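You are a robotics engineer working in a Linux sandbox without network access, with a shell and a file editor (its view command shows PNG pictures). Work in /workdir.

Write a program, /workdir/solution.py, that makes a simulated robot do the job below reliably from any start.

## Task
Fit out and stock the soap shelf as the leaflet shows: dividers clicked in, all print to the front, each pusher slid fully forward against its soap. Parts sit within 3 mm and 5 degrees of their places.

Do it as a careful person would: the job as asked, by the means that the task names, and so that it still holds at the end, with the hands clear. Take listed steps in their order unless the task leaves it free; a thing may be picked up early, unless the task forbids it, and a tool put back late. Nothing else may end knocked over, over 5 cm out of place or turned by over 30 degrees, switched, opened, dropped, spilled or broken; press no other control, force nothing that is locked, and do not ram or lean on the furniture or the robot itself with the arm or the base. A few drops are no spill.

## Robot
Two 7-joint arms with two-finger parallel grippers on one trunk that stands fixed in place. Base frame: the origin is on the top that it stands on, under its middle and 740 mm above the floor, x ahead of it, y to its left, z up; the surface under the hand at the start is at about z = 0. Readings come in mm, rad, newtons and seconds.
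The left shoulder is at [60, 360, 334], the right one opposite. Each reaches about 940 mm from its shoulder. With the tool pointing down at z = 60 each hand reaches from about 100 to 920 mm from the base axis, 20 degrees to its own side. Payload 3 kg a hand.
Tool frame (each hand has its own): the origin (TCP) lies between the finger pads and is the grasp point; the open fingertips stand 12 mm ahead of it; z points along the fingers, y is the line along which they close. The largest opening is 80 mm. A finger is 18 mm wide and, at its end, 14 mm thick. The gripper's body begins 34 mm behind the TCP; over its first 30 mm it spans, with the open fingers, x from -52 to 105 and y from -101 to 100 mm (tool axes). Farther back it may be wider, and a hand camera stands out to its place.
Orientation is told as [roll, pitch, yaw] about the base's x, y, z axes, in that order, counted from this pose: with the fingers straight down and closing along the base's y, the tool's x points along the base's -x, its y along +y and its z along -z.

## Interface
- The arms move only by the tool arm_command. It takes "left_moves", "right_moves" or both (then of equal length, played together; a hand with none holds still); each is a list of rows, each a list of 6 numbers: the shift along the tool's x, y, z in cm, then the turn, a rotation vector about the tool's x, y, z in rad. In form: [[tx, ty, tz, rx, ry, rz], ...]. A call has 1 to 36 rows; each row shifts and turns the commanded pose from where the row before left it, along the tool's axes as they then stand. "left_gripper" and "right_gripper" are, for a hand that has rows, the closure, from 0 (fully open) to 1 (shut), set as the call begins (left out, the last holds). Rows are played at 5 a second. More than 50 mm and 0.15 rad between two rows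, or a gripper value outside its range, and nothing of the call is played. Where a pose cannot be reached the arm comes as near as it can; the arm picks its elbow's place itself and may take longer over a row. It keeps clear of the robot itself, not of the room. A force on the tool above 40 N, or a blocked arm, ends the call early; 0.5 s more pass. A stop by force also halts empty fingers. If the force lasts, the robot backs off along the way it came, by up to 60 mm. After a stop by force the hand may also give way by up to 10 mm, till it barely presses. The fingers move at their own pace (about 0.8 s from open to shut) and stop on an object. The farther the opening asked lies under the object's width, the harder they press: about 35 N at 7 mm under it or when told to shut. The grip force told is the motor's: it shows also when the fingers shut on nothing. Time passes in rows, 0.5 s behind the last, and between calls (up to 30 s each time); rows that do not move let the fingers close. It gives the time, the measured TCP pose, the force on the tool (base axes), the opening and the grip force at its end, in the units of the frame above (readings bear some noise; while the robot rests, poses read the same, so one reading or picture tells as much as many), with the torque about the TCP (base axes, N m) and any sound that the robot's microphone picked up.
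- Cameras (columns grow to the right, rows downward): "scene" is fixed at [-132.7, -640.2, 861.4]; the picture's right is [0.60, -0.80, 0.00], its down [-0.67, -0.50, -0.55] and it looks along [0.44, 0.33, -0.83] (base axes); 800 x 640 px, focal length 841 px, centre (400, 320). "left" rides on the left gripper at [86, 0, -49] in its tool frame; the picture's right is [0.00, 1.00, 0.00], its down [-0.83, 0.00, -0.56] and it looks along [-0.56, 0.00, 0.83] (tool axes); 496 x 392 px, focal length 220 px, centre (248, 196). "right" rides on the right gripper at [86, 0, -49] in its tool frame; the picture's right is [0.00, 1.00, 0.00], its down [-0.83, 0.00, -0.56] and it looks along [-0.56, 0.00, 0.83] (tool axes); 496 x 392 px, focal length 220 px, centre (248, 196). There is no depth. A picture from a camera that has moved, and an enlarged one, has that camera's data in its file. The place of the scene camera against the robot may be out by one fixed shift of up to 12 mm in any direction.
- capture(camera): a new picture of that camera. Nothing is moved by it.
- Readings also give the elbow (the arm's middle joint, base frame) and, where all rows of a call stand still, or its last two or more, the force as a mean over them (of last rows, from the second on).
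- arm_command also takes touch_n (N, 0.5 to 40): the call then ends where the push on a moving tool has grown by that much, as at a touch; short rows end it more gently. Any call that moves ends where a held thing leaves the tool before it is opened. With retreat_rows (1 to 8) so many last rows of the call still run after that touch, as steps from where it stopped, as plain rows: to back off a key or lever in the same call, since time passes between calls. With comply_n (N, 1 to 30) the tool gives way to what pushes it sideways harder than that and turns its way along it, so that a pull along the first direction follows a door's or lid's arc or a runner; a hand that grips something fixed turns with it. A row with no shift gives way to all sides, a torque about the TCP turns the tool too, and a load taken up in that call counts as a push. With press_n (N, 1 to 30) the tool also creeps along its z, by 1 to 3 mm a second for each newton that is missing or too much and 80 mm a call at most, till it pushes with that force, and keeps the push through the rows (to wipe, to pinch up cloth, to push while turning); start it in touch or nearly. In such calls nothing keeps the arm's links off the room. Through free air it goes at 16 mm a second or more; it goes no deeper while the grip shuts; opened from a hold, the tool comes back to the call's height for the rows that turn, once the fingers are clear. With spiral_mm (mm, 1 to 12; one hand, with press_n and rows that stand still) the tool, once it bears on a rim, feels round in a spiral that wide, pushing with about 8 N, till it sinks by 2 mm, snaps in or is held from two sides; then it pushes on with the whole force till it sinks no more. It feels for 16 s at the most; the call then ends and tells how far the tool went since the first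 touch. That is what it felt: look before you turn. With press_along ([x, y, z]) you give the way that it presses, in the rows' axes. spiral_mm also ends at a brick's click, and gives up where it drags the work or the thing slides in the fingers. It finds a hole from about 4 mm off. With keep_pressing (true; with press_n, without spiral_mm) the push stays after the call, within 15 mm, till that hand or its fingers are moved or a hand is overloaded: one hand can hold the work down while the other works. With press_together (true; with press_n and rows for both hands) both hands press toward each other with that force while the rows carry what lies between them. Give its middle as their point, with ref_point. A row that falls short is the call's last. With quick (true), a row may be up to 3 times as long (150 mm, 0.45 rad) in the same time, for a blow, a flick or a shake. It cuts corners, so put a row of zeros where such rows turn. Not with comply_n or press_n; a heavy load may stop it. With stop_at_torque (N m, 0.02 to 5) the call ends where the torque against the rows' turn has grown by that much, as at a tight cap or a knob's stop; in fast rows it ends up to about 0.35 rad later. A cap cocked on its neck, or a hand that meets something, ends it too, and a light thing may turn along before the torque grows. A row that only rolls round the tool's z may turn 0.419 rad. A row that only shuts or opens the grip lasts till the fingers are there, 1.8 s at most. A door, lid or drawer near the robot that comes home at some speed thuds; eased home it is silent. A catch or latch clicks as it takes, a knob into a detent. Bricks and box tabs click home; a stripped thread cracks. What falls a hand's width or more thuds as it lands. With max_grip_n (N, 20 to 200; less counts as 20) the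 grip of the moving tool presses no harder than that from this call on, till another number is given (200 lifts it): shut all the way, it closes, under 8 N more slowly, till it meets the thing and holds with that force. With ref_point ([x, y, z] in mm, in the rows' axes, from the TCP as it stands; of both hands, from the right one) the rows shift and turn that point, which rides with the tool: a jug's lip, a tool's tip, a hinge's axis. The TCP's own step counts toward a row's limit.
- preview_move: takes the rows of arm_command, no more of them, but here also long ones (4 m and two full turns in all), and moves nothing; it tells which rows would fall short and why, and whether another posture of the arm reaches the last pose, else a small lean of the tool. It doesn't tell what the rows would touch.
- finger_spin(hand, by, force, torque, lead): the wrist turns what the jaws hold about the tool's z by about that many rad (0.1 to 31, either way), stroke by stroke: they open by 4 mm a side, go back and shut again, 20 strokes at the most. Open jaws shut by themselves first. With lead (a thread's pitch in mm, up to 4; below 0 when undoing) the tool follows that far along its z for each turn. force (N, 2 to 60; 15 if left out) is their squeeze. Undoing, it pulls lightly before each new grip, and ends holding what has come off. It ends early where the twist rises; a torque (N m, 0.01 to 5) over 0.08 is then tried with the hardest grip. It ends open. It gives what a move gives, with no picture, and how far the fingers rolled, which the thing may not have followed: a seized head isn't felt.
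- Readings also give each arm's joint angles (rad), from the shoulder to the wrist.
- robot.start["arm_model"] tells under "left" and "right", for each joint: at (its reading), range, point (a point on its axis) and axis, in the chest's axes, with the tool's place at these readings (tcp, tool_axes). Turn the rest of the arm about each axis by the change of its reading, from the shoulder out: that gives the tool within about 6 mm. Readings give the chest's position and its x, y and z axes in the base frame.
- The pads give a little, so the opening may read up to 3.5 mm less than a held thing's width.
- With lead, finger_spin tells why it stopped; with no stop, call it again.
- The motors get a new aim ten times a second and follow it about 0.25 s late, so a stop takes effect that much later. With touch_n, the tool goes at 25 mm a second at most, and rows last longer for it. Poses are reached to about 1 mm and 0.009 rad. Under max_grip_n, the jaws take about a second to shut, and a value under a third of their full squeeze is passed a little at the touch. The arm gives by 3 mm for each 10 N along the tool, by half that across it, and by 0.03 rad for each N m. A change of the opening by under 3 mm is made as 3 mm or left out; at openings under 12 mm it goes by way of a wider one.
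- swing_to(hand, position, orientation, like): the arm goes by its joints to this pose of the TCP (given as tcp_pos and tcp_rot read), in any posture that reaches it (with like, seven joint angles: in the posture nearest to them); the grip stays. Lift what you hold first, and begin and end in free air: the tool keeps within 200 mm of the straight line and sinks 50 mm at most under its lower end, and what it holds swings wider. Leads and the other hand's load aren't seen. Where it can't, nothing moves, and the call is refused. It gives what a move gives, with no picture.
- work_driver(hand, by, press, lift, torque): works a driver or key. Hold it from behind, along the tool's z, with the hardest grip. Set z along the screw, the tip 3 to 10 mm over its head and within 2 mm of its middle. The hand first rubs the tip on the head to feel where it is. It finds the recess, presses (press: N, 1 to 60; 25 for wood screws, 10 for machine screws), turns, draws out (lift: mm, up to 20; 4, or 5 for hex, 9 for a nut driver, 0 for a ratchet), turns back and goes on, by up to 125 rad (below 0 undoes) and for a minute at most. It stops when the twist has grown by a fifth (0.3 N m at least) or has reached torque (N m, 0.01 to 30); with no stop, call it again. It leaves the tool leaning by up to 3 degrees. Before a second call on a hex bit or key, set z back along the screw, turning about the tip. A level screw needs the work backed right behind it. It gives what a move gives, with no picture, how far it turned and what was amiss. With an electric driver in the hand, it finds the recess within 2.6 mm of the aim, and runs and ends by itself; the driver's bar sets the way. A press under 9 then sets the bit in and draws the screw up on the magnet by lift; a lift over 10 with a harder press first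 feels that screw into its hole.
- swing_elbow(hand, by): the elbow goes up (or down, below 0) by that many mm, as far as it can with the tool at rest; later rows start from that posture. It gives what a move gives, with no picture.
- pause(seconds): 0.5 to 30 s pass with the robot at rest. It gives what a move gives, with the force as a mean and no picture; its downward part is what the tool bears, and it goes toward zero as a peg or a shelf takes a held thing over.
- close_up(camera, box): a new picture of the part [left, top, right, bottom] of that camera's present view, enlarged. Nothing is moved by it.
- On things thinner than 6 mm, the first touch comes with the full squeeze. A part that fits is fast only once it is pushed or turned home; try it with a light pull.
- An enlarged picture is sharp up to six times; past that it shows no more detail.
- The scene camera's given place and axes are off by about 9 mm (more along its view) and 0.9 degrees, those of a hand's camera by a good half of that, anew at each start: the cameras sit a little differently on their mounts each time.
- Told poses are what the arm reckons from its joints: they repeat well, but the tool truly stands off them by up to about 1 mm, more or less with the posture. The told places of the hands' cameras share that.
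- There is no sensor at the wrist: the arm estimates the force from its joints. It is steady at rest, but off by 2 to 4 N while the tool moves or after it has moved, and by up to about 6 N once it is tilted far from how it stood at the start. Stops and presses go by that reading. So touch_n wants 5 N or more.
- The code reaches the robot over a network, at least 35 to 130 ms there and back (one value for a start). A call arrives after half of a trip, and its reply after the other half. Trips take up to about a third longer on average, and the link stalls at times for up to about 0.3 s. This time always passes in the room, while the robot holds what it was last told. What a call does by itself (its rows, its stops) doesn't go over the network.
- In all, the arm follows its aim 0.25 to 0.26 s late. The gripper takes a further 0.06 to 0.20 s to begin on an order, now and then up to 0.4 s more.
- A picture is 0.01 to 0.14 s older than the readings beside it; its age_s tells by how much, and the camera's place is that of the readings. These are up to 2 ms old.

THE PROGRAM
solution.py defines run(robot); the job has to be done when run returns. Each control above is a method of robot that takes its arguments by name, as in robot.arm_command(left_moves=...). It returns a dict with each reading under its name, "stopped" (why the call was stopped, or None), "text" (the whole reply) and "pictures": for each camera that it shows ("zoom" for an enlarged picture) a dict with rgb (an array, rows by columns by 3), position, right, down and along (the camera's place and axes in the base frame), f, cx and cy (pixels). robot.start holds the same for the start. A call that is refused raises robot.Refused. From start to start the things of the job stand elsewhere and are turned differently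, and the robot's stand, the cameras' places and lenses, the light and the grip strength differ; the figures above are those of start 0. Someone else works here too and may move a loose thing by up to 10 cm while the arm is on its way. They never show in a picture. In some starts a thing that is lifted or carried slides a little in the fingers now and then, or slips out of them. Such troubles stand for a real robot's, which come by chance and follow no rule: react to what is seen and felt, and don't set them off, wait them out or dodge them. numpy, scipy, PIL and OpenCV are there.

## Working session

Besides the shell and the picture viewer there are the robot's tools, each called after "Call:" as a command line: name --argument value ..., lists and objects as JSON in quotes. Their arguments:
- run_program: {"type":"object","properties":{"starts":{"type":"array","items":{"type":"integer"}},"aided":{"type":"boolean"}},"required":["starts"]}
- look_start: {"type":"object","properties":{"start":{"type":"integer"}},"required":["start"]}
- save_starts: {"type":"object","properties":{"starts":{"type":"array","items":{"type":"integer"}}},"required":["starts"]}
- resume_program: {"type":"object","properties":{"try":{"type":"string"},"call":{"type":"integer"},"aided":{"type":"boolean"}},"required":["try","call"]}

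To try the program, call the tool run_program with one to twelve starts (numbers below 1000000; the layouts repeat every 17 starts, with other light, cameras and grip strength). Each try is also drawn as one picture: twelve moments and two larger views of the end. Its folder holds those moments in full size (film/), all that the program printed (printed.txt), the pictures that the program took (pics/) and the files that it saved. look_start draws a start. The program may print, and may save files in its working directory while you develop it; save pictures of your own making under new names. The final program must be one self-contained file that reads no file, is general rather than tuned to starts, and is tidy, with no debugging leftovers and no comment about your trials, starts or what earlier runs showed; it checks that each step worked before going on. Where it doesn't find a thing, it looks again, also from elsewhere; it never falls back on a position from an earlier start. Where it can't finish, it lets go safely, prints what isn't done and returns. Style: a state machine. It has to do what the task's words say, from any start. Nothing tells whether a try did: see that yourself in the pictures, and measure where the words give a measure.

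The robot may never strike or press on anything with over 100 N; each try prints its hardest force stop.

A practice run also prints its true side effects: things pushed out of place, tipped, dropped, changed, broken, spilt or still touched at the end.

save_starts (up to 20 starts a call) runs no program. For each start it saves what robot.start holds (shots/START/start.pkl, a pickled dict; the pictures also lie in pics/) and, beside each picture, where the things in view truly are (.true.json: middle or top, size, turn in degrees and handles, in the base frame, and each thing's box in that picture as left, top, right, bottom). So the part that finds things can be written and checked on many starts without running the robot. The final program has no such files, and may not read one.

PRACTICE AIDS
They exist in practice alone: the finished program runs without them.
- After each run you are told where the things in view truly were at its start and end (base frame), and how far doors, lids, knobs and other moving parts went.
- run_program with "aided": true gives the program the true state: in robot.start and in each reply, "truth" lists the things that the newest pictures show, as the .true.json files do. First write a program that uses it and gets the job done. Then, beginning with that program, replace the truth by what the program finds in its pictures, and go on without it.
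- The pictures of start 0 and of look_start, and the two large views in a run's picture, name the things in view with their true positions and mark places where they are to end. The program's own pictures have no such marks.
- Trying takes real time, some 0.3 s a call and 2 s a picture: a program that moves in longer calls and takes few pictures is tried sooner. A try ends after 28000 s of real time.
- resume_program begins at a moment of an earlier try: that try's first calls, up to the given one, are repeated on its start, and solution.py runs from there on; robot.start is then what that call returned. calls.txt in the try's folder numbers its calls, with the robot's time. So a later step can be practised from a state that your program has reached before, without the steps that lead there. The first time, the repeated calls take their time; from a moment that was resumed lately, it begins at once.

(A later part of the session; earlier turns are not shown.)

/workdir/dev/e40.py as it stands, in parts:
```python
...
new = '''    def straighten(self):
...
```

View /workdir/v/e1.png

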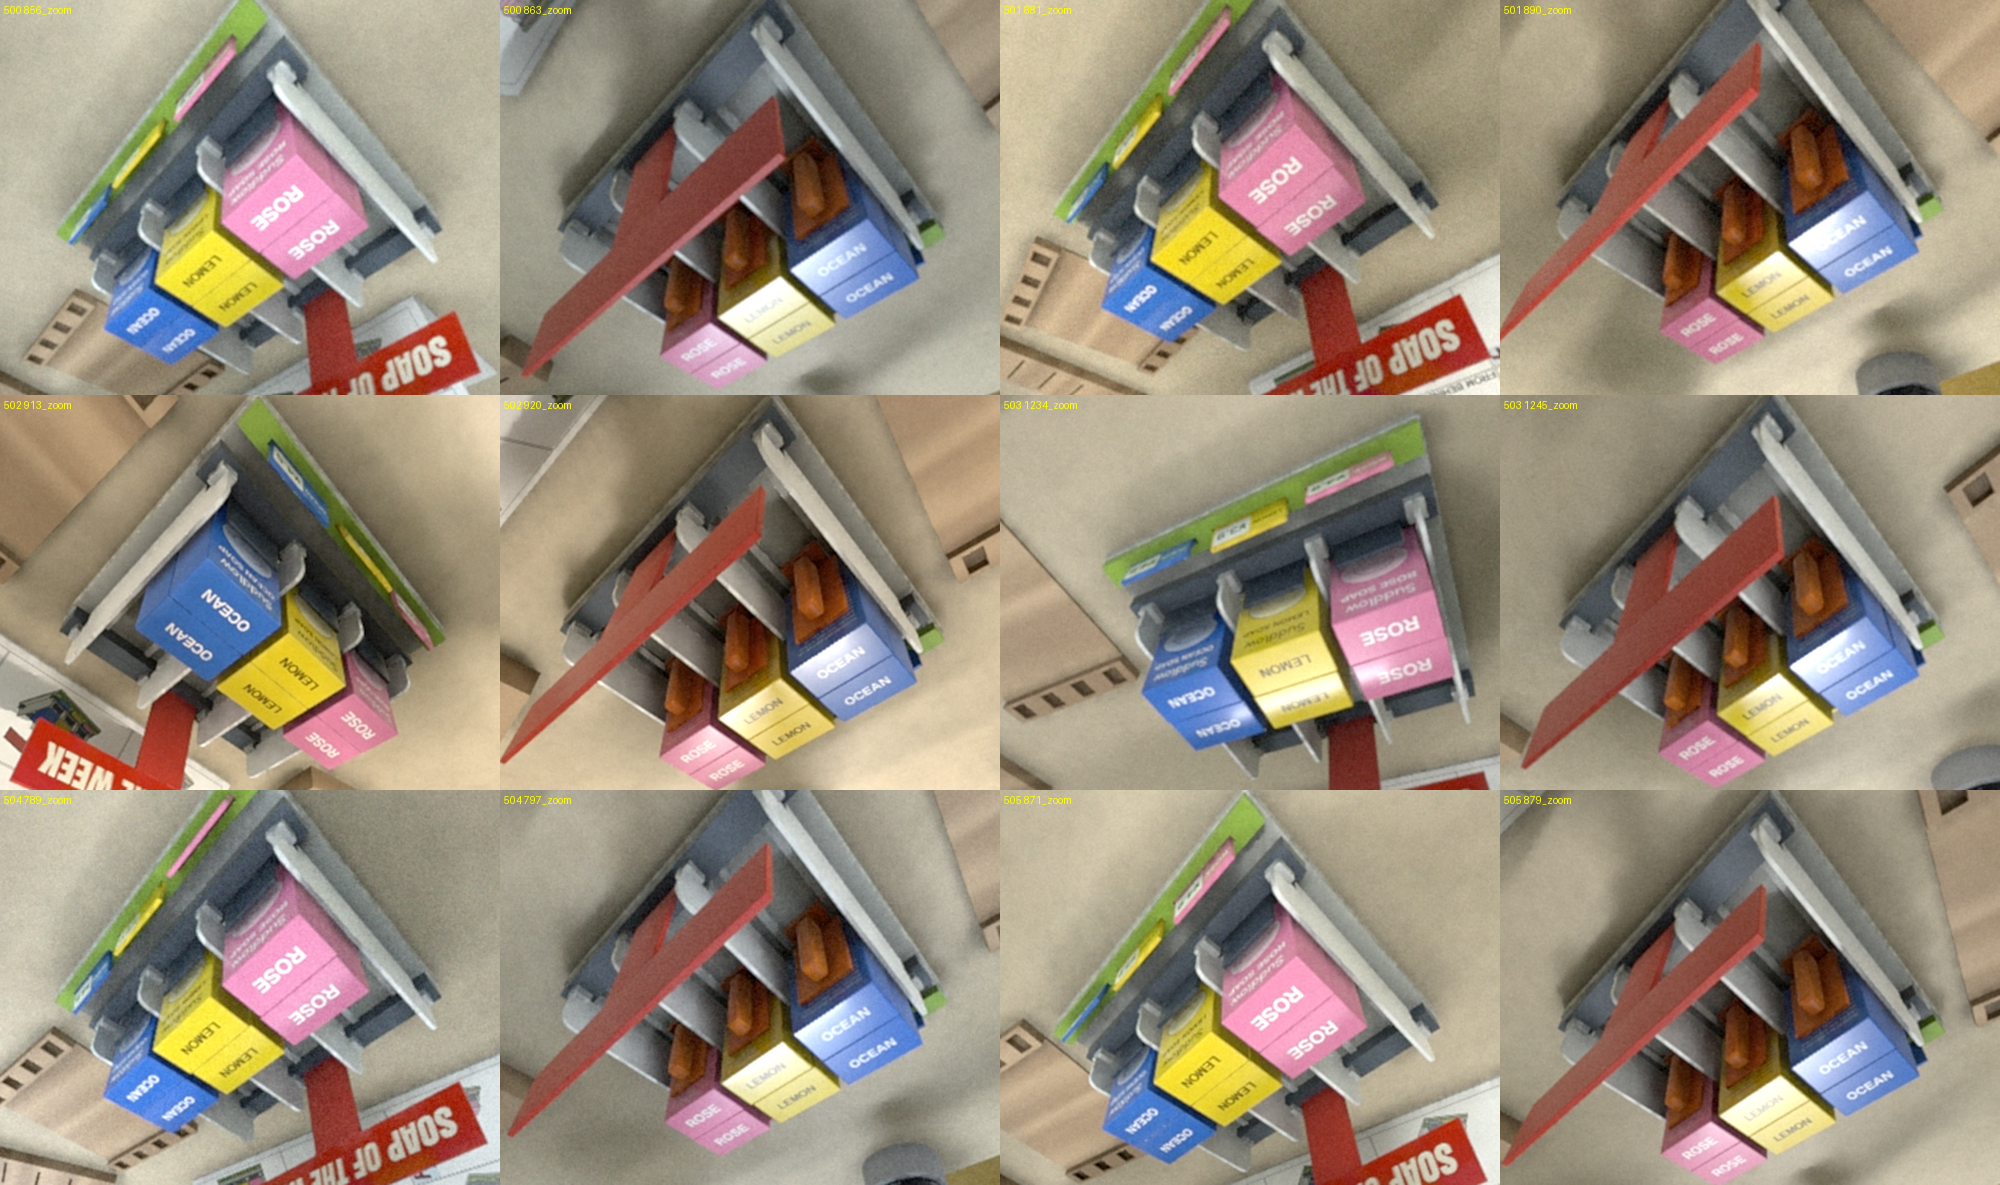

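View /workdir/v/e2.png

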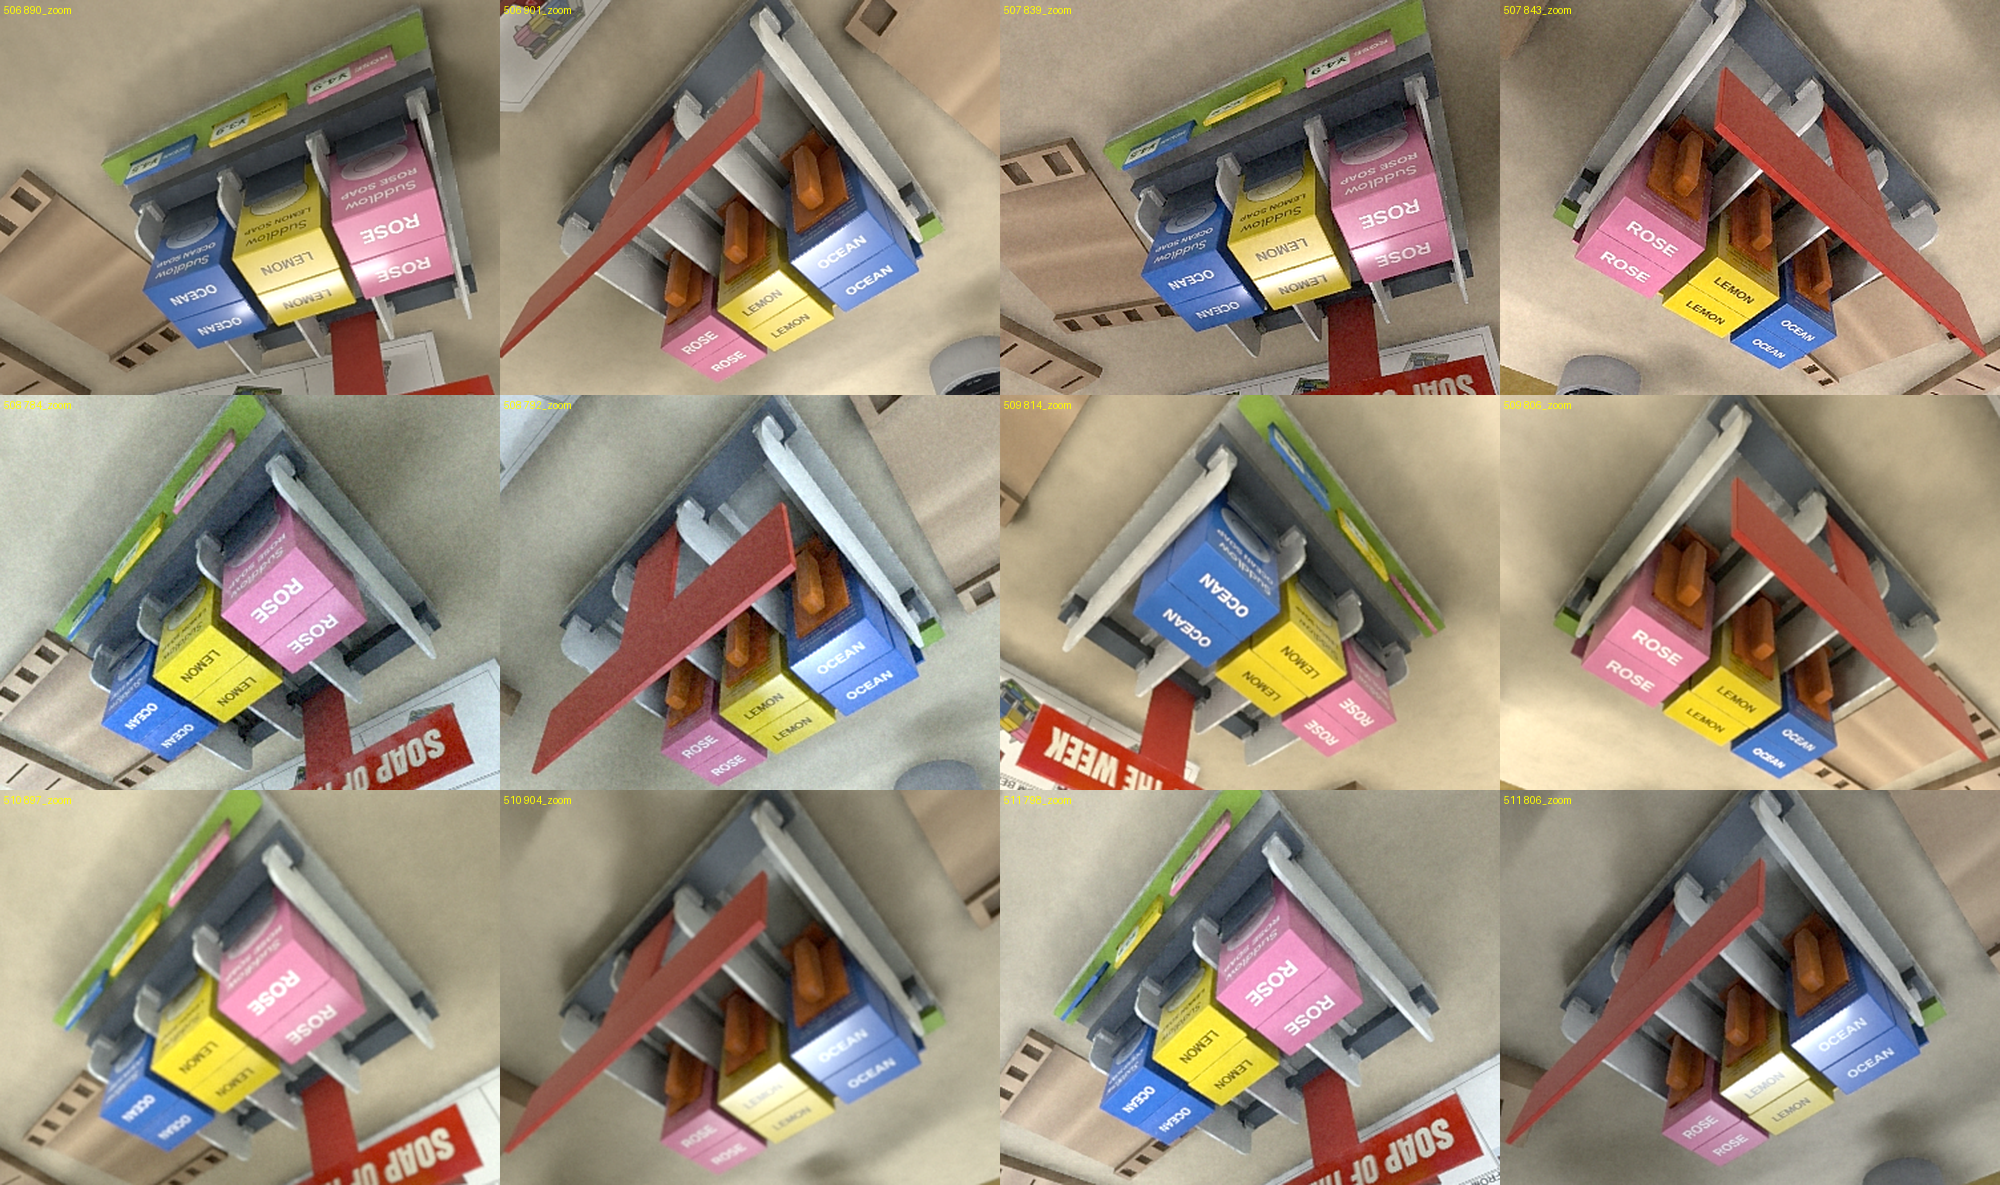

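Call:
run_program --starts '[512,513,514,515,516,517,518,529,530,531,532,533]'

```text
start 512: the program ran to its end; ended at 1243 s after 830 calls; force stops 0; side effects: none; picture: runs/068_start512/film.png
truly, at the start (base frame, mm): front stop middle [344.0, -533.0, 27.0], turned -83.0 degrees; rose soap ticket middle [265.0, -542.0, 21.0], turned -83.0 degrees; rose soap box middle [92.0, 58.0, 44.0], turned 6.0 degrees; front stop middle [384.0, -528.0, 27.0], turned -83.0 degrees; lemon soap ticket middle [304.0, -538.0, 21.0], turned -83.0 degrees; lemon soap box middle [551.0, 92.0, 44.0], turned -23.0 degrees; lemon soap box middle [159.0, 181.0, 44.0], turned -73.0 degrees; front stop middle [423.0, -523.0, 27.0], turned -83.0 degrees; ocean soap ticket middle [225.0, -547.0, 21.0], turned -83.0 degrees; ocean soap box middle [405.0, 345.0, 44.0], turned -48.0 degrees; ocean soap box middle [102.0, -69.0, 44.0], turned 146.0 degrees; offer sign middle [435.0, 105.0, 82.0], turned -101.0 degrees; divider middle [310.0, -310.0, 30.0], turned -94.0 degrees; divider middle [308.0, -345.0, 30.0], turned -94.0 degrees; divider middle [305.0, -381.0, 30.0], turned -94.0 degrees; divider middle [302.0, -417.0, 30.0], turned -94.0 degrees
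truly, at the end (base frame, mm): front stop middle [273.0, -84.0, 35.0], turned -90.0 degrees; rose soap ticket middle [234.0, -83.0, 29.0], turned -90.0 degrees; rose soap box middle [294.0, -84.0, 60.0], turned -90.0 degrees; rose soap box middle [326.0, -84.0, 60.0], turned -90.0 degrees; front stop middle [273.0, -216.0, 35.0], turned -90.0 degrees; lemon soap ticket middle [234.0, -150.0, 29.0], turned -90.0 degrees; lemon soap box middle [294.0, -150.0, 60.0], turned -90.0 degrees; lemon soap box middle [326.0, -151.0, 60.0], turned -90.0 degrees; front stop middle [273.0, -150.0, 35.0], turned -90.0 degrees; ocean soap ticket middle [233.0, -216.0, 29.0], turned -90.0 degrees; ocean soap box middle [326.0, -214.0, 60.0], turned -90.0 degrees; ocean soap box middle [294.0, -216.0, 60.0], turned -90.0 degrees; offer sign middle [434.0, -150.0, 90.0], turned -90.0 degrees; divider middle [350.0, -249.0, 38.0], turned -90.0 degrees; divider middle [350.0, -183.0, 38.0], turned -90.0 degrees; divider middle [350.0, -51.0, 38.0], turned -90.0 degrees
truly, parts that move: right pusher slides from 0 (shut) to 118 (open) mm: 0 at the start, 0 to 0 on the way, 0 at the end; left pusher slides from 0 (shut) to 118 (open) mm: 0 at the start, 0 to 0 on the way, 0 at the end; middle pusher slides from 0 (shut) to 118 (open) mm: 0 at the start, 0 to 0 on the way, 0 at the end
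the sign is not where it was; trying again
The shelf is fitted out and stocked.

start 513: the program ran to its end; ended at 1471 s after 958 calls; force stops 0; side effects: none; picture: runs/068_start513/film.png
truly, at the start (base frame, mm): front stop middle [368.0, -548.0, 27.0], turned -83.0 degrees; rose soap ticket middle [289.0, -558.0, 21.0], turned -83.0 degrees; rose soap box middle [342.0, 213.0, 44.0], turned -92.0 degrees; rose soap box middle [320.0, 77.0, 44.0], turned 116.0 degrees; front stop middle [408.0, -543.0, 27.0], turned -83.0 degrees; lemon soap ticket middle [329.0, -553.0, 21.0], turned -83.0 degrees; front stop middle [448.0, -538.0, 27.0], turned -83.0 degrees; ocean soap ticket middle [249.0, -563.0, 21.0], turned -83.0 degrees; ocean soap box middle [201.0, 184.0, 44.0], turned 56.0 degrees; ocean soap box middle [350.0, 311.0, 44.0], turned 87.0 degrees; offer sign middle [468.0, 151.0, 82.0], turned -97.0 degrees; divider middle [350.0, -327.0, 30.0], turned -95.0 degrees; divider middle [347.0, -362.0, 30.0], turned -95.0 degrees; divider middle [344.0, -398.0, 30.0], turned -95.0 degrees; divider middle [341.0, -434.0, 30.0], turned -95.0 degrees; left pusher middle [407.0, -84.0, 44.0], slid to -0.0 (shut 0.0, open 118.0)
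truly, at the end (base frame, mm): front stop middle [272.0, -84.0, 35.0], turned -90.0 degrees; rose soap ticket middle [234.0, -84.0, 29.0], turned -89.0 degrees; rose soap box middle [294.0, -85.0, 60.0], turned -90.0 degrees; rose soap box middle [326.0, -84.0, 60.0], turned -90.0 degrees; front stop middle [271.0, -216.0, 35.0], turned -90.0 degrees; lemon soap ticket middle [233.0, -150.0, 29.0], turned -90.0 degrees; lemon soap box middle [326.0, -151.0, 60.0], turned -90.0 degrees; lemon soap box middle [294.0, -149.0, 60.0], turned -90.0 degrees; front stop middle [273.0, -149.0, 35.0], turned -90.0 degrees; ocean soap ticket middle [234.0, -216.0, 29.0], turned -90.0 degrees; ocean soap box middle [326.0, -217.0, 60.0], turned -90.0 degrees; ocean soap box middle [294.0, -216.0, 60.0], turned -90.0 degrees; divider middle [350.0, -117.0, 38.0], turned -90.0 degrees; divider middle [350.0, -51.0, 38.0], turned -90.0 degrees; divider middle [350.0, -249.0, 38.0], turned -90.0 degrees; divider middle [350.0, -183.0, 38.0], turned -90.0 degrees
truly, parts that move: left pusher slides from 0 (shut) to 118 (open) mm: -0 at the start, -0 to -0 on the way, -0 at the end; middle pusher slides from 0 (shut) to 118 (open) mm: 0 at the start, 0 to 0 on the way, 0 at the end; right pusher slides from 0 (shut) to 118 (open) mm: 0 at the start, 0 to 0 on the way, 0 at the end
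The shelf is fitted out and stocked.

start 514: the program ran to its end; ended at 1896 s after 1149 calls; force stops 0; side effects: none; picture: runs/068_start514/film.png
truly, at the start (base frame, mm): front stop middle [273.0, -568.0, 27.0], turned -94.0 degrees; rose soap ticket middle [193.0, -563.0, 21.0], turned -94.0 degrees; rose soap box middle [448.0, -151.0, 44.0], turned 131.0 degrees; front stop middle [313.0, -571.0, 27.0], turned -94.0 degrees; lemon soap ticket middle [233.0, -566.0, 21.0], turned -94.0 degrees; lemon soap box middle [174.0, 104.0, 44.0], turned -87.0 degrees; lemon soap box middle [282.0, 248.0, 44.0], turned 13.0 degrees; front stop middle [353.0, -574.0, 27.0], turned -94.0 degrees; ocean soap ticket middle [153.0, -560.0, 21.0], turned -94.0 degrees; ocean soap box middle [197.0, 178.0, 44.0], turned -162.0 degrees; ocean soap box middle [410.0, 244.0, 44.0], turned 101.0 degrees; offer sign middle [423.0, 81.0, 82.0], turned -97.0 degrees; divider middle [343.0, -366.0, 30.0], turned -99.0 degrees; divider middle [338.0, -401.0, 30.0], turned -99.0 degrees; divider middle [332.0, -437.0, 30.0], turned -99.0 degrees; divider middle [327.0, -472.0, 30.0], turned -99.0 degrees
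truly, at the end (base frame, mm): front stop middle [223.0, -200.0, 35.0], turned -90.0 degrees; rose soap ticket middle [185.0, -135.0, 29.0], turned -90.0 degrees; rose soap box middle [276.0, -133.0, 60.0], turned -90.0 degrees; rose soap box middle [244.0, -134.0, 60.0], turned -90.0 degrees; front stop middle [222.0, -266.0, 35.0], turned -90.0 degrees; lemon soap ticket middle [184.0, -200.0, 29.0], turned -90.0 degrees; lemon soap box middle [244.0, -200.0, 60.0], turned -90.0 degrees; lemon soap box middle [276.0, -199.0, 60.0], turned -90.0 degrees; front stop middle [222.0, -134.0, 35.0], turned -90.0 degrees; ocean soap ticket middle [185.0, -266.0, 29.0], turned -90.0 degrees; ocean soap box middle [276.0, -267.0, 60.0], turned -90.0 degrees; ocean soap box middle [244.0, -266.0, 60.0], turned -90.0 degrees; offer sign middle [384.0, -200.0, 90.0], turned -90.0 degrees; divider middle [300.0, -101.0, 38.0], turned -90.0 degrees; divider middle [300.0, -299.0, 38.0], turned -90.0 degrees; divider middle [300.0, -233.0, 38.0], turned -90.0 degrees
the lemon soap has slipped out of the right hand; trying again
the ocean ticket has slipped out of the left hand; trying again
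The shelf is fitted out and stocked.

start 515: the program ran to its end; ended at 1473 s after 987 calls; force stops 0; side effects: none; picture: runs/068_start515/film.png
truly, at the start (base frame, mm): front stop middle [333.0, -230.0, 27.0], turned -91.0 degrees; rose soap ticket middle [253.0, -229.0, 21.0], turned -91.0 degrees; rose soap box middle [454.0, 627.0, 44.0], turned 131.0 degrees; rose soap box middle [243.0, 320.0, 44.0], turned 17.0 degrees; front stop middle [373.0, -231.0, 27.0], turned -91.0 degrees; lemon soap ticket middle [293.0, -230.0, 21.0], turned -91.0 degrees; lemon soap box middle [404.0, 426.0, 44.0], turned 150.0 degrees; lemon soap box middle [295.0, 432.0, 44.0], turned -122.0 degrees; front stop middle [413.0, -231.0, 27.0], turned -91.0 degrees; ocean soap ticket middle [213.0, -229.0, 21.0], turned -91.0 degrees; ocean soap box middle [216.0, 405.0, 44.0], turned -9.0 degrees; ocean soap box middle [319.0, 545.0, 44.0], turned 104.0 degrees; offer sign middle [551.0, 408.0, 82.0], turned -83.0 degrees; divider middle [351.0, -19.0, 30.0], turned -83.0 degrees; divider middle [355.0, -55.0, 30.0], turned -83.0 degrees; divider middle [359.0, -91.0, 30.0], turned -83.0 degrees
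truly, at the end (base frame, mm): front stop middle [271.0, 150.0, 35.0], turned -90.0 degrees; rose soap ticket middle [234.0, 216.0, 29.0], turned -90.0 degrees; rose soap box middle [326.0, 216.0, 60.0], turned -90.0 degrees; rose soap box middle [294.0, 217.0, 60.0], turned -90.0 degrees; front stop middle [273.0, 216.0, 35.0], turned -90.0 degrees; lemon soap ticket middle [233.0, 151.0, 29.0], turned -90.0 degrees; lemon soap box middle [294.0, 151.0, 60.0], turned -90.0 degrees; lemon soap box middle [326.0, 150.0, 60.0], turned -90.0 degrees; front stop middle [272.0, 85.0, 35.0], turned -90.0 degrees; ocean soap ticket middle [234.0, 84.0, 29.0], turned -90.0 degrees; ocean soap box middle [326.0, 83.0, 60.0], turned -90.0 degrees; ocean soap box middle [294.0, 85.0, 60.0], turned -90.0 degrees; offer sign middle [434.0, 150.0, 90.0], turned -90.0 degrees; divider middle [350.0, 51.0, 38.0], turned -90.0 degrees; divider middle [350.0, 117.0, 38.0], turned -90.0 degrees; divider middle [350.0, 183.0, 38.0], turned -90.0 degrees
the rose soap has slipped out of the right hand; trying again
the sign has slipped out of the left hand; trying again
The shelf is fitted out and stocked.

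start 516: the program ran to its end; ended at 6042 s after 3508 calls; force stops 0; side effects: none; picture: runs/068_start516/film.png
truly, at the start (base frame, mm): front stop middle [258.0, -587.0, 27.0], turned -77.0 degrees; rose soap ticket middle [180.0, -604.0, 21.0], turned -77.0 degrees; rose soap box middle [319.0, 261.0, 44.0], turned -134.0 degrees; rose soap box middle [207.0, -23.0, 44.0], turned -14.0 degrees; front stop middle [297.0, -578.0, 27.0], turned -77.0 degrees; lemon soap ticket middle [219.0, -595.0, 21.0], turned -77.0 degrees; lemon soap box middle [252.0, 128.0, 44.0], turned 11.0 degrees; lemon soap box middle [484.0, -8.0, 44.0], turned -103.0 degrees; front stop middle [336.0, -569.0, 27.0], turned -77.0 degrees; ocean soap ticket middle [141.0, -613.0, 21.0], turned -77.0 degrees; ocean soap box middle [80.0, 129.0, 44.0], turned -92.0 degrees; offer sign middle [376.0, 111.0, 82.0], turned -85.0 degrees; divider middle [309.0, -376.0, 30.0], turned -91.0 degrees; divider middle [309.0, -412.0, 30.0], turned -91.0 degrees; divider middle [309.0, -448.0, 30.0], turned -91.0 degrees; divider middle [308.0, -484.0, 30.0], turned -91.0 degrees
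truly, at the end (base frame, mm): front stop middle [222.0, -268.0, 35.0], turned -90.0 degrees; rose soap ticket middle [181.0, -604.0, 21.0], turned -77.0 degrees; rose soap box middle [319.0, 261.0, 44.0], turned -134.0 degrees; rose soap box middle [249.0, -135.0, 60.0], turned -90.0 degrees; front stop middle [222.0, -201.0, 35.0], turned -90.0 degrees; lemon soap ticket middle [220.0, -595.0, 21.0], turned -77.0 degrees; lemon soap box middle [252.0, 128.0, 44.0], turned 11.0 degrees; lemon soap box middle [248.0, -201.0, 60.0], turned -91.0 degrees; front stop middle [224.0, -135.0, 35.0], turned -90.0 degrees; ocean soap ticket middle [142.0, -613.0, 21.0], turned -77.0 degrees; ocean soap box middle [340.0, 501.0, 12.0], turned 90.0 degrees; ocean soap box middle [279.0, -268.0, 41.0], turned -39.0 degrees; offer sign middle [377.0, 111.0, 82.0], turned -85.0 degrees; divider middle [301.0, -102.0, 38.0], turned -90.0 degrees; divider middle [301.0, -300.0, 38.0], turned -90.0 degrees; divider middle [301.0, -168.0, 38.0], turned -90.0 degrees
the divider has slipped out of the right hand; trying again
the ocean soap has slipped out of the left hand; trying again
the ocean soap met something over its place; trying again
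the ocean soap met something over its place; trying again
the ocean soap met something over its place; trying again
the ocean soap did not go in; trying again
the ocean soap did not go in; trying again
the ocean soap did not go in; trying again
the ocean soap did not go in; trying again
the ocean soap has slipped out of the right hand; trying again
the ocean soap did not go in; trying again
the ocean soap did not go in; trying again
the ocean soap has slipped out of the left hand; trying again
the ocean soap did not go in; trying again
the ocean soap did not go in; trying again
the ocean soap has slipped out of the left hand; trying again
the ocean soap met something over its place; trying again
the ocean soap did not go in; trying again
the ocean soap did not go in; trying again
the ocean soap did not go in; trying again
the ocean soap did not go in; trying again
the ocean soap has slipped out of the left hand; trying again
the ocean soap did not go in; trying again
the ocean soap did not go in; trying again
the ocean soap did not go in; trying again
the ocean soap did not go in; trying again
the ocean soap has slipped out of the left hand; trying again
the ocean soap did not go in; trying again
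the ocean soap has slipped out of the left hand; trying again
the ocean soap is not to be found
Not done: first ocean soap, second rose soap, second lemon soap, second ocean soap, rose pusher, lemon pusher, ocean pusher, rose ticket, ocean ticket, lemon ticket, sign

start 517: the program ran to its end; ended at 1469 s after 980 calls; force stops 0; side effects: none; picture: runs/068_start517/film.png
truly, at the start (base frame, mm): front stop middle [278.0, -553.0, 27.0], turned -97.0 degrees; rose soap ticket middle [199.0, -543.0, 21.0], turned -97.0 degrees; rose soap box middle [144.0, 23.0, 44.0], turned 22.0 degrees; rose soap box middle [200.0, 261.0, 44.0], turned -11.0 degrees; front stop middle [318.0, -558.0, 27.0], turned -97.0 degrees; lemon soap ticket middle [239.0, -548.0, 21.0], turned -97.0 degrees; lemon soap box middle [470.0, 63.0, 44.0], turned -62.0 degrees; lemon soap box middle [308.0, 49.0, 44.0], turned 32.0 degrees; front stop middle [358.0, -563.0, 27.0], turned -97.0 degrees; ocean soap ticket middle [159.0, -538.0, 21.0], turned -97.0 degrees; ocean soap box middle [159.0, 126.0, 44.0], turned -42.0 degrees; offer sign middle [385.0, 199.0, 82.0], turned -102.0 degrees; divider middle [368.0, -336.0, 30.0], turned -86.0 degrees; divider middle [370.0, -372.0, 30.0], turned -86.0 degrees; divider middle [372.0, -408.0, 30.0], turned -86.0 degrees; divider middle [374.0, -444.0, 30.0], turned -86.0 degrees
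truly, at the end (base frame, mm): front stop middle [273.0, -215.0, 35.0], turned -90.0 degrees; rose soap ticket middle [233.0, -83.0, 29.0], turned -90.0 degrees; rose soap box middle [326.0, -83.0, 60.0], turned -90.0 degrees; rose soap box middle [294.0, -85.0, 60.0], turned -90.0 degrees; front stop middle [273.0, -84.0, 35.0], turned -89.0 degrees; lemon soap ticket middle [234.0, -150.0, 29.0], turned -89.0 degrees; lemon soap box middle [294.0, -150.0, 60.0], turned -90.0 degrees; lemon soap box middle [326.0, -150.0, 60.0], turned -90.0 degrees; front stop middle [273.0, -149.0, 35.0], turned -90.0 degrees; ocean soap ticket middle [234.0, -215.0, 29.0], turned -90.0 degrees; ocean soap box middle [294.0, -215.0, 60.0], turned -90.0 degrees; ocean soap box middle [326.0, -214.0, 60.0], turned -90.0 degrees; offer sign middle [434.0, -150.0, 90.0], turned -90.0 degrees; divider middle [350.0, -249.0, 38.0], turned -90.0 degrees; divider middle [350.0, -183.0, 38.0], turned -90.0 degrees; divider middle [350.0, -117.0, 38.0], turned -90.0 degrees
the ocean soap has slipped out of the right hand; trying again
the rose ticket has slipped out of the right hand; trying again
The shelf is fitted out and stocked.

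start 518: the program ran to its end; ended at 1578 s after 1034 calls; force stops 0; side effects: none; picture: runs/068_start518/film.png
truly, at the start (base frame, mm): front stop middle [379.0, -422.0, 27.0], turned -89.0 degrees; rose soap ticket middle [299.0, -424.0, 21.0], turned -89.0 degrees; rose soap box middle [338.0, 454.0, 44.0], turned -42.0 degrees; rose soap box middle [498.0, -61.0, 44.0], turned 86.0 degrees; front stop middle [419.0, -421.0, 27.0], turned -89.0 degrees; lemon soap ticket middle [339.0, -423.0, 21.0], turned -89.0 degrees; lemon soap box middle [235.0, 368.0, 44.0], turned 43.0 degrees; lemon soap box middle [156.0, 145.0, 44.0], turned 4.0 degrees; front stop middle [459.0, -420.0, 27.0], turned -89.0 degrees; ocean soap ticket middle [259.0, -424.0, 21.0], turned -89.0 degrees; ocean soap box middle [239.0, 240.0, 44.0], turned 87.0 degrees; ocean soap box middle [321.0, 227.0, 44.0], turned 144.0 degrees; offer sign middle [467.0, 196.0, 82.0], turned -119.0 degrees; divider middle [323.0, -215.0, 30.0], turned -81.0 degrees; divider middle [329.0, -250.0, 30.0], turned -81.0 degrees; divider middle [334.0, -286.0, 30.0], turned -81.0 degrees
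truly, at the end (base frame, mm): front stop middle [272.0, 17.0, 35.0], turned -89.0 degrees; rose soap ticket middle [233.0, 17.0, 29.0], turned -90.0 degrees; rose soap box middle [294.0, 15.0, 60.0], turned -90.0 degrees; rose soap box middle [325.0, 17.0, 60.0], turned -90.0 degrees; front stop middle [272.0, -49.0, 35.0], turned -90.0 degrees; lemon soap ticket middle [234.0, -49.0, 29.0], turned -90.0 degrees; lemon soap box middle [326.0, -49.0, 60.0], turned -90.0 degrees; lemon soap box middle [294.0, -50.0, 60.0], turned -90.0 degrees; front stop middle [272.0, -115.0, 35.0], turned -90.0 degrees; ocean soap ticket middle [233.0, -116.0, 29.0], turned -90.0 degrees; ocean soap box middle [326.0, -115.0, 60.0], turned -90.0 degrees; ocean soap box middle [294.0, -115.0, 60.0], turned -90.0 degrees; offer sign middle [434.0, -50.0, 90.0], turned -90.0 degrees; divider middle [350.0, -149.0, 38.0], turned -90.0 degrees; divider middle [350.0, -83.0, 38.0], turned -90.0 degrees; divider middle [350.0, -17.0, 38.0], turned -90.0 degrees
the lemon soap has slipped out of the right hand; trying again
the rose soap did not go all the way in; trying again
the sign is not where it was; trying again
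The shelf is fitted out and stocked.

start 529: the program ran to its end; ended at 1758 s after 1126 calls; force stops 0; side effects: none; picture: runs/068_start529/film.png
truly, at the start (base frame, mm): front stop middle [344.0, -533.0, 27.0], turned -83.0 degrees; rose soap ticket middle [265.0, -542.0, 21.0], turned -83.0 degrees; rose soap box middle [92.0, 58.0, 44.0], turned 6.0 degrees; front stop middle [384.0, -528.0, 27.0], turned -83.0 degrees; lemon soap ticket middle [304.0, -538.0, 21.0], turned -83.0 degrees; lemon soap box middle [551.0, 92.0, 44.0], turned -23.0 degrees; lemon soap box middle [159.0, 181.0, 44.0], turned -73.0 degrees; front stop middle [423.0, -523.0, 27.0], turned -83.0 degrees; ocean soap ticket middle [225.0, -547.0, 21.0], turned -83.0 degrees; ocean soap box middle [405.0, 345.0, 44.0], turned -48.0 degrees; ocean soap box middle [102.0, -69.0, 44.0], turned 146.0 degrees; offer sign middle [435.0, 105.0, 82.0], turned -101.0 degrees; divider middle [310.0, -310.0, 30.0], turned -94.0 degrees; divider middle [308.0, -345.0, 30.0], turned -94.0 degrees; divider middle [305.0, -381.0, 30.0], turned -94.0 degrees; divider middle [302.0, -417.0, 30.0], turned -94.0 degrees
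truly, at the end (base frame, mm): front stop middle [272.0, -83.0, 35.0], turned -90.0 degrees; rose soap ticket middle [233.0, -84.0, 29.0], turned -90.0 degrees; rose soap box middle [294.0, -85.0, 60.0], turned -90.0 degrees; rose soap box middle [326.0, -83.0, 60.0], turned -90.0 degrees; front stop middle [272.0, -215.0, 35.0], turned -90.0 degrees; lemon soap ticket middle [233.0, -150.0, 29.0], turned -90.0 degrees; lemon soap box middle [294.0, -150.0, 60.0], turned -90.0 degrees; lemon soap box middle [326.0, -150.0, 60.0], turned -90.0 degrees; front stop middle [271.0, -150.0, 35.0], turned -90.0 degrees; ocean soap ticket middle [234.0, -216.0, 29.0], turned -90.0 degrees; ocean soap box middle [326.0, -216.0, 60.0], turned -90.0 degrees; ocean soap box middle [294.0, -216.0, 60.0], turned -90.0 degrees; offer sign middle [434.0, -150.0, 90.0], turned -90.0 degrees; divider middle [350.0, -183.0, 38.0], turned -90.0 degrees; divider middle [350.0, -117.0, 38.0], turned -90.0 degrees; divider middle [350.0, -51.0, 38.0], turned -90.0 degrees
the divider has slipped out of the right hand; trying again
the rose soap has slipped out of the right hand; trying again
the sign is not where it was; trying again
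The shelf is fitted out and stocked.

start 530: the program ran to its end; ended at 1047 s after 533 calls; force stops 0; side effects: none; picture: runs/068_start530/film.png
truly, at the start (base frame, mm): front stop middle [368.0, -548.0, 27.0], turned -83.0 degrees; rose soap ticket middle [289.0, -558.0, 21.0], turned -83.0 degrees; rose soap box middle [342.0, 213.0, 44.0], turned -92.0 degrees; rose soap box middle [320.0, 77.0, 44.0], turned 116.0 degrees; front stop middle [408.0, -543.0, 27.0], turned -83.0 degrees; lemon soap ticket middle [329.0, -553.0, 21.0], turned -83.0 degrees; front stop middle [448.0, -538.0, 27.0], turned -83.0 degrees; ocean soap ticket middle [249.0, -563.0, 21.0], turned -83.0 degrees; ocean soap box middle [201.0, 184.0, 44.0], turned 56.0 degrees; ocean soap box middle [350.0, 311.0, 44.0], turned 87.0 degrees; offer sign middle [468.0, 151.0, 82.0], turned -97.0 degrees; divider middle [350.0, -327.0, 30.0], turned -95.0 degrees; divider middle [347.0, -362.0, 30.0], turned -95.0 degrees; divider middle [344.0, -398.0, 30.0], turned -95.0 degrees; divider middle [341.0, -434.0, 30.0], turned -95.0 degrees; left pusher middle [407.0, -84.0, 44.0], slid to -0.0 (shut 0.0, open 118.0)
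truly, at the end (base frame, mm): front stop middle [368.0, -548.0, 27.0], turned -83.0 degrees; rose soap ticket middle [289.0, -558.0, 21.0], turned -83.0 degrees; rose soap box middle [342.0, 213.0, 44.0], turned -92.0 degrees; rose soap box middle [320.0, 77.0, 44.0], turned 116.0 degrees; front stop middle [408.0, -543.0, 27.0], turned -83.0 degrees; lemon soap ticket middle [329.0, -553.0, 21.0], turned -83.0 degrees; lemon soap box middle [178.0, -178.0, 44.0], turned 85.0 degrees; lemon soap box middle [130.0, 41.0, 44.0], turned 48.0 degrees; front stop middle [448.0, -538.0, 27.0], turned -83.0 degrees; ocean soap ticket middle [249.0, -563.0, 21.0], turned -83.0 degrees; ocean soap box middle [201.0, 184.0, 44.0], turned 56.0 degrees; offer sign middle [463.0, 150.0, 82.0], turned -99.0 degrees; divider middle [591.0, 134.0, 5.0], turned 176.0 degrees; divider middle [350.0, -51.0, 38.0], turned -90.0 degrees; divider middle [350.0, -117.0, 38.0], turned -90.0 degrees; divider middle [350.0, -183.0, 38.0], turned -90.0 degrees
truly, parts that move: left pusher slides from 0 (shut) to 118 (open) mm: -0 at the start, -0 to -0 on the way, 0 at the end; middle pusher slides from 0 (shut) to 118 (open) mm: 0 at the start, 0 to 0 on the way, 0 at the end; right pusher slides from 0 (shut) to 118 (open) mm: 0 at the start, 0 to 0 on the way, 0 at the end
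the divider has slipped out of the left hand; trying again
no grip serves for the divider
Not done: divider, front stop, front stop, front stop, first rose soap, first lemon soap, first ocean soap, second rose soap, second lemon soap, second ocean soap, rose pusher, lemon pusher, ocean pusher, rose ticket, ocean ticket, lemon ticket, sign

start 531: the program ran to its end; ended at 2976 s after 1821 calls; force stops 2, the hardest at 40 N; side effects: none; picture: runs/068_start531/film.png
truly, at the start (base frame, mm): front stop middle [273.0, -568.0, 27.0], turned -94.0 degrees; rose soap ticket middle [193.0, -563.0, 21.0], turned -94.0 degrees; rose soap box middle [448.0, -151.0, 44.0], turned 131.0 degrees; front stop middle [313.0, -571.0, 27.0], turned -94.0 degrees; lemon soap ticket middle [233.0, -566.0, 21.0], turned -94.0 degrees; lemon soap box middle [174.0, 104.0, 44.0], turned -87.0 degrees; lemon soap box middle [282.0, 248.0, 44.0], turned 13.0 degrees; front stop middle [353.0, -574.0, 27.0], turned -94.0 degrees; ocean soap ticket middle [153.0, -560.0, 21.0], turned -94.0 degrees; ocean soap box middle [197.0, 178.0, 44.0], turned -162.0 degrees; ocean soap box middle [410.0, 244.0, 44.0], turned 101.0 degrees; offer sign middle [423.0, 81.0, 82.0], turned -97.0 degrees; divider middle [343.0, -366.0, 30.0], turned -99.0 degrees; divider middle [338.0, -401.0, 30.0], turned -99.0 degrees; divider middle [332.0, -437.0, 30.0], turned -99.0 degrees; divider middle [327.0, -472.0, 30.0], turned -99.0 degrees
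truly, at the end (base frame, mm): front stop middle [223.0, -134.0, 35.0], turned -90.0 degrees; rose soap ticket middle [184.0, -133.0, 29.0], turned -90.0 degrees; rose soap box middle [276.0, -134.0, 60.0], turned -90.0 degrees; rose soap box middle [244.0, -134.0, 60.0], turned -90.0 degrees; front stop middle [223.0, -267.0, 35.0], turned -90.0 degrees; lemon soap ticket middle [184.0, -200.0, 29.0], turned -90.0 degrees; lemon soap box middle [244.0, -200.0, 60.0], turned -90.0 degrees; lemon soap box middle [276.0, -200.0, 60.0], turned -90.0 degrees; front stop middle [223.0, -201.0, 35.0], turned 89.0 degrees; ocean soap ticket middle [184.0, -267.0, 29.0], turned -89.0 degrees; ocean soap box middle [276.0, -267.0, 60.0], turned -90.0 degrees; ocean soap box middle [244.0, -267.0, 60.0], turned -90.0 degrees; offer sign middle [384.0, -200.0, 90.0], turned -90.0 degrees; divider middle [300.0, -233.0, 38.0], turned -90.0 degrees; divider middle [300.0, -299.0, 38.0], turned -90.0 degrees; divider middle [299.0, -101.0, 38.0], turned -90.0 degrees
the front stop has slipped out of the right hand; trying again
the front stop has slipped out of the right hand; trying again
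the front stop has slipped out of the left hand; trying again
the ocean soap has slipped out of the left hand; trying again
the ocean soap has slipped out of the right hand; trying again
the rose ticket has slipped out of the right hand; trying again
the rose ticket has slipped out of the right hand; trying again
the rose ticket has slipped out of the right hand; trying again
the sign did not go all the way in; trying again
the sign did not go all the way in; trying again
The shelf is fitted out and stocked.

start 532: the program ran to its end; ended at 1444 s after 946 calls; force stops 0; side effects: none; picture: runs/068_start532/film.png
truly, at the start (base frame, mm): front stop middle [333.0, -230.0, 27.0], turned -91.0 degrees; rose soap ticket middle [253.0, -229.0, 21.0], turned -91.0 degrees; rose soap box middle [454.0, 627.0, 44.0], turned 131.0 degrees; rose soap box middle [243.0, 320.0, 44.0], turned 17.0 degrees; front stop middle [373.0, -231.0, 27.0], turned -91.0 degrees; lemon soap ticket middle [293.0, -230.0, 21.0], turned -91.0 degrees; lemon soap box middle [404.0, 426.0, 44.0], turned 150.0 degrees; lemon soap box middle [295.0, 432.0, 44.0], turned -122.0 degrees; front stop middle [413.0, -231.0, 27.0], turned -91.0 degrees; ocean soap ticket middle [213.0, -229.0, 21.0], turned -91.0 degrees; ocean soap box middle [216.0, 405.0, 44.0], turned -9.0 degrees; ocean soap box middle [319.0, 545.0, 44.0], turned 104.0 degrees; offer sign middle [551.0, 408.0, 82.0], turned -83.0 degrees; divider middle [351.0, -19.0, 30.0], turned -83.0 degrees; divider middle [355.0, -55.0, 30.0], turned -83.0 degrees; divider middle [359.0, -91.0, 30.0], turned -83.0 degrees
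truly, at the end (base frame, mm): front stop middle [271.0, 150.0, 35.0], turned -90.0 degrees; rose soap ticket middle [233.0, 216.0, 29.0], turned -90.0 degrees; rose soap box middle [326.0, 216.0, 60.0], turned -90.0 degrees; rose soap box middle [294.0, 215.0, 60.0], turned -90.0 degrees; front stop middle [272.0, 217.0, 35.0], turned -90.0 degrees; lemon soap ticket middle [233.0, 151.0, 29.0], turned -90.0 degrees; lemon soap box middle [293.0, 151.0, 60.0], turned -90.0 degrees; lemon soap box middle [325.0, 152.0, 60.0], turned -90.0 degrees; front stop middle [271.0, 84.0, 35.0], turned -90.0 degrees; ocean soap ticket middle [234.0, 83.0, 29.0], turned -90.0 degrees; ocean soap box middle [325.0, 84.0, 60.0], turned -90.0 degrees; ocean soap box middle [293.0, 85.0, 60.0], turned -90.0 degrees; offer sign middle [433.0, 150.0, 90.0], turned -90.0 degrees; divider middle [349.0, 51.0, 38.0], turned -90.0 degrees; divider middle [349.0, 117.0, 38.0], turned -90.0 degrees; divider middle [350.0, 183.0, 38.0], turned -90.0 degrees
the rose ticket has slipped out of the left hand; trying again
The shelf is fitted out and stocked.

start 533: the program ran to its end; ended at 1620 s after 985 calls; force stops 0; side effects: none; picture: runs/068_start533/film.png
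truly, at the start (base frame, mm): front stop middle [258.0, -587.0, 27.0], turned -77.0 degrees; rose soap ticket middle [180.0, -604.0, 21.0], turned -77.0 degrees; rose soap box middle [319.0, 261.0, 44.0], turned -134.0 degrees; front stop middle [297.0, -578.0, 27.0], turned -77.0 degrees; lemon soap ticket middle [219.0, -595.0, 21.0], turned -77.0 degrees; lemon soap box middle [484.0, -8.0, 44.0], turned -103.0 degrees; front stop middle [336.0, -569.0, 27.0], turned -77.0 degrees; ocean soap ticket middle [141.0, -613.0, 21.0], turned -77.0 degrees; ocean soap box middle [92.0, 29.0, 44.0], turned -53.0 degrees; ocean soap box middle [80.0, 129.0, 44.0], turned -92.0 degrees; offer sign middle [376.0, 111.0, 82.0], turned -85.0 degrees; divider middle [309.0, -376.0, 30.0], turned -91.0 degrees; divider middle [309.0, -412.0, 30.0], turned -91.0 degrees; divider middle [309.0, -448.0, 30.0], turned -91.0 degrees; divider middle [308.0, -484.0, 30.0], turned -91.0 degrees; leaflet middle [562.0, -333.0, 133.0], turned -92.0 degrees
truly, at the end (base frame, mm): front stop middle [222.0, -266.0, 35.0], turned -90.0 degrees; rose soap ticket middle [185.0, -135.0, 29.0], turned -90.0 degrees; rose soap box middle [276.0, -134.0, 60.0], turned -90.0 degrees; rose soap box middle [244.0, -134.0, 60.0], turned -90.0 degrees; front stop middle [222.0, -201.0, 35.0], turned -90.0 degrees; lemon soap ticket middle [184.0, -200.0, 29.0], turned -90.0 degrees; lemon soap box middle [276.0, -199.0, 60.0], turned -90.0 degrees; lemon soap box middle [244.0, -200.0, 60.0], turned -90.0 degrees; front stop middle [223.0, -134.0, 35.0], turned -89.0 degrees; ocean soap ticket middle [185.0, -267.0, 29.0], turned -89.0 degrees; ocean soap box middle [277.0, -266.0, 60.0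], turned -90.0 degrees; ocean soap box middle [245.0, -267.0, 60.0], turned -90.0 degrees; offer sign middle [385.0, -200.0, 90.0], turned -90.0 degrees; divider middle [300.0, -101.0, 38.0], turned -90.0 degrees; divider middle [300.0, -167.0, 38.0], turned -90.0 degrees; divider middle [301.0, -299.0, 38.0], turned -90.0 degrees
truly, parts that move: left pusher slides from 0 (shut) to 118 (open) mm: -0 at the start, -0 to -0 on the way, -0 at the end
The shelf is fitted out and stocked.
```

```bash
cd /workdir; cmp solution.py v/final_a.py && echo same; cat > dev/lastpics.py <<'E'
import sys,glob,json,os,numpy as np
from PIL import Image, ImageDraw
r=sys.argv[1]; lo,hi=int(sys.argv[2]),int(sys.argv[3]); out=sys.argv[4]; n=int(sys.argv[5]) if len(sys.argv)>5 else 12
fs=sorted(glob.glob('/workdir/runs/'+r+'/pics/*.png'),key=lambda f:int(os.path.basename(f).split('_')[0]))
fs=[f for f in fs if lo<=int(os.path.basename(f).split('_')[0])<=hi][:n]
W,H=440,348
im=Image.new('RGB',(4*W,((len(fs)+3)//4)*H))
for k,f in enumerate(fs):
    a=np.array(Image.open(f).convert('RGB')).astype(float)
    a=Image.fromarray(np.uint8(255*np.clip(a/np.percentile(a,99.5),0,1)**0.75)).resize((W,H),Image.LANCZOS)
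    ImageDraw.Draw(a).text((4,4),os.path.basename(f)[:-4],fill=(255,255,0)); im.paste(a,(k%4*W,k//4*H))
im.save('/workdir/v/'+out)
E
ls runs/068_start530/pics/*.png | xargs -n1 basename | sort -n | tail -22 | tr '\n' ' '; echo; tail -150 runs/068_start530/calls.txt | awk '{print $1,$2,$4}' | awk '{c[$3]++} END{for(k in c) print k,c[k]}'; ls runs/068_start516/pics/*.png | xargs -n1 basename | sort -n | awk -F_ '$1>380 && $1<800' | tr '\n' ' '; echo; grep -a -n "pause" runs/068_start516/calls.txt | head -4; grep -a -n "pause" runs/068_start530/calls.txt | head
```

```text
same
440_left.png 443_left.png 445_zoom.png 449_zoom.png 453_zoom.png 460_zoom.png 490_left.png 497_left.png 501_left.png 504_left.png 506_zoom.png 509_zoom.png 513_zoom.png 522_zoom.png 549_left.png 558_left.png 562_left.png 565_left.png 567_zoom.png 570_zoom.png 574_zoom.png 581_zoom.png 
preview_move 2
swing_to 107
capture 11
arm_command 18
close_up 12
382_right.png 383_zoom.png 390_zoom.png 398_zoom.png 408_zoom.png 416_zoom.png 418_zoom.png 424_zoom.png 429_right.png 430_zoom.png 435_zoom.png 441_right.png 442_zoom.png 452_zoom.png 463_zoom.png 465_zoom.png 471_zoom.png 479_zoom.png 480_zoom.png 482_left.png 483_zoom.png 492_zoom.png 500_zoom.png 502_zoom.png 508_zoom.png 513_zoom.png 514_zoom.png 516_left.png 517_zoom.png 527_zoom.png 535_zoom.png 537_zoom.png 543_zoom.png 575_right.png 578_right.png 583_right.png 586_right.png 588_zoom.png 592_zoom.png 597_zoom.png 599_zoom.png 609_zoom.png 611_zoom.png 618_zoom.png 630_zoom.png 632_zoom.png 639_zoom.png 650_zoom.png 652_zoom.png 663_zoom.png 671_zoom.png 672_zoom.png 687_right.png 690_right.png 695_right.png 698_right.png 699_zoom.png 709_zoom.png 710_zoom.png 713_left.png 714_zoom.png 728_right.png 731_right.png 736_right.png 739_right.png 740_zoom.png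 750_zoom.png 751_zoom.png 766_right.png 769_right.png 774_right.png 777_right.png 778_zoom.png 788_zoom.png 789_zoom.png 792_left.png 793_zoom.png 799_zoom.png 
136:136 215.1 s pause
505:505 807.8 s pause
1271:1271 2162.4 s pause
1600:1600 2753.2 s pause
131:131 198.7 s pause
```

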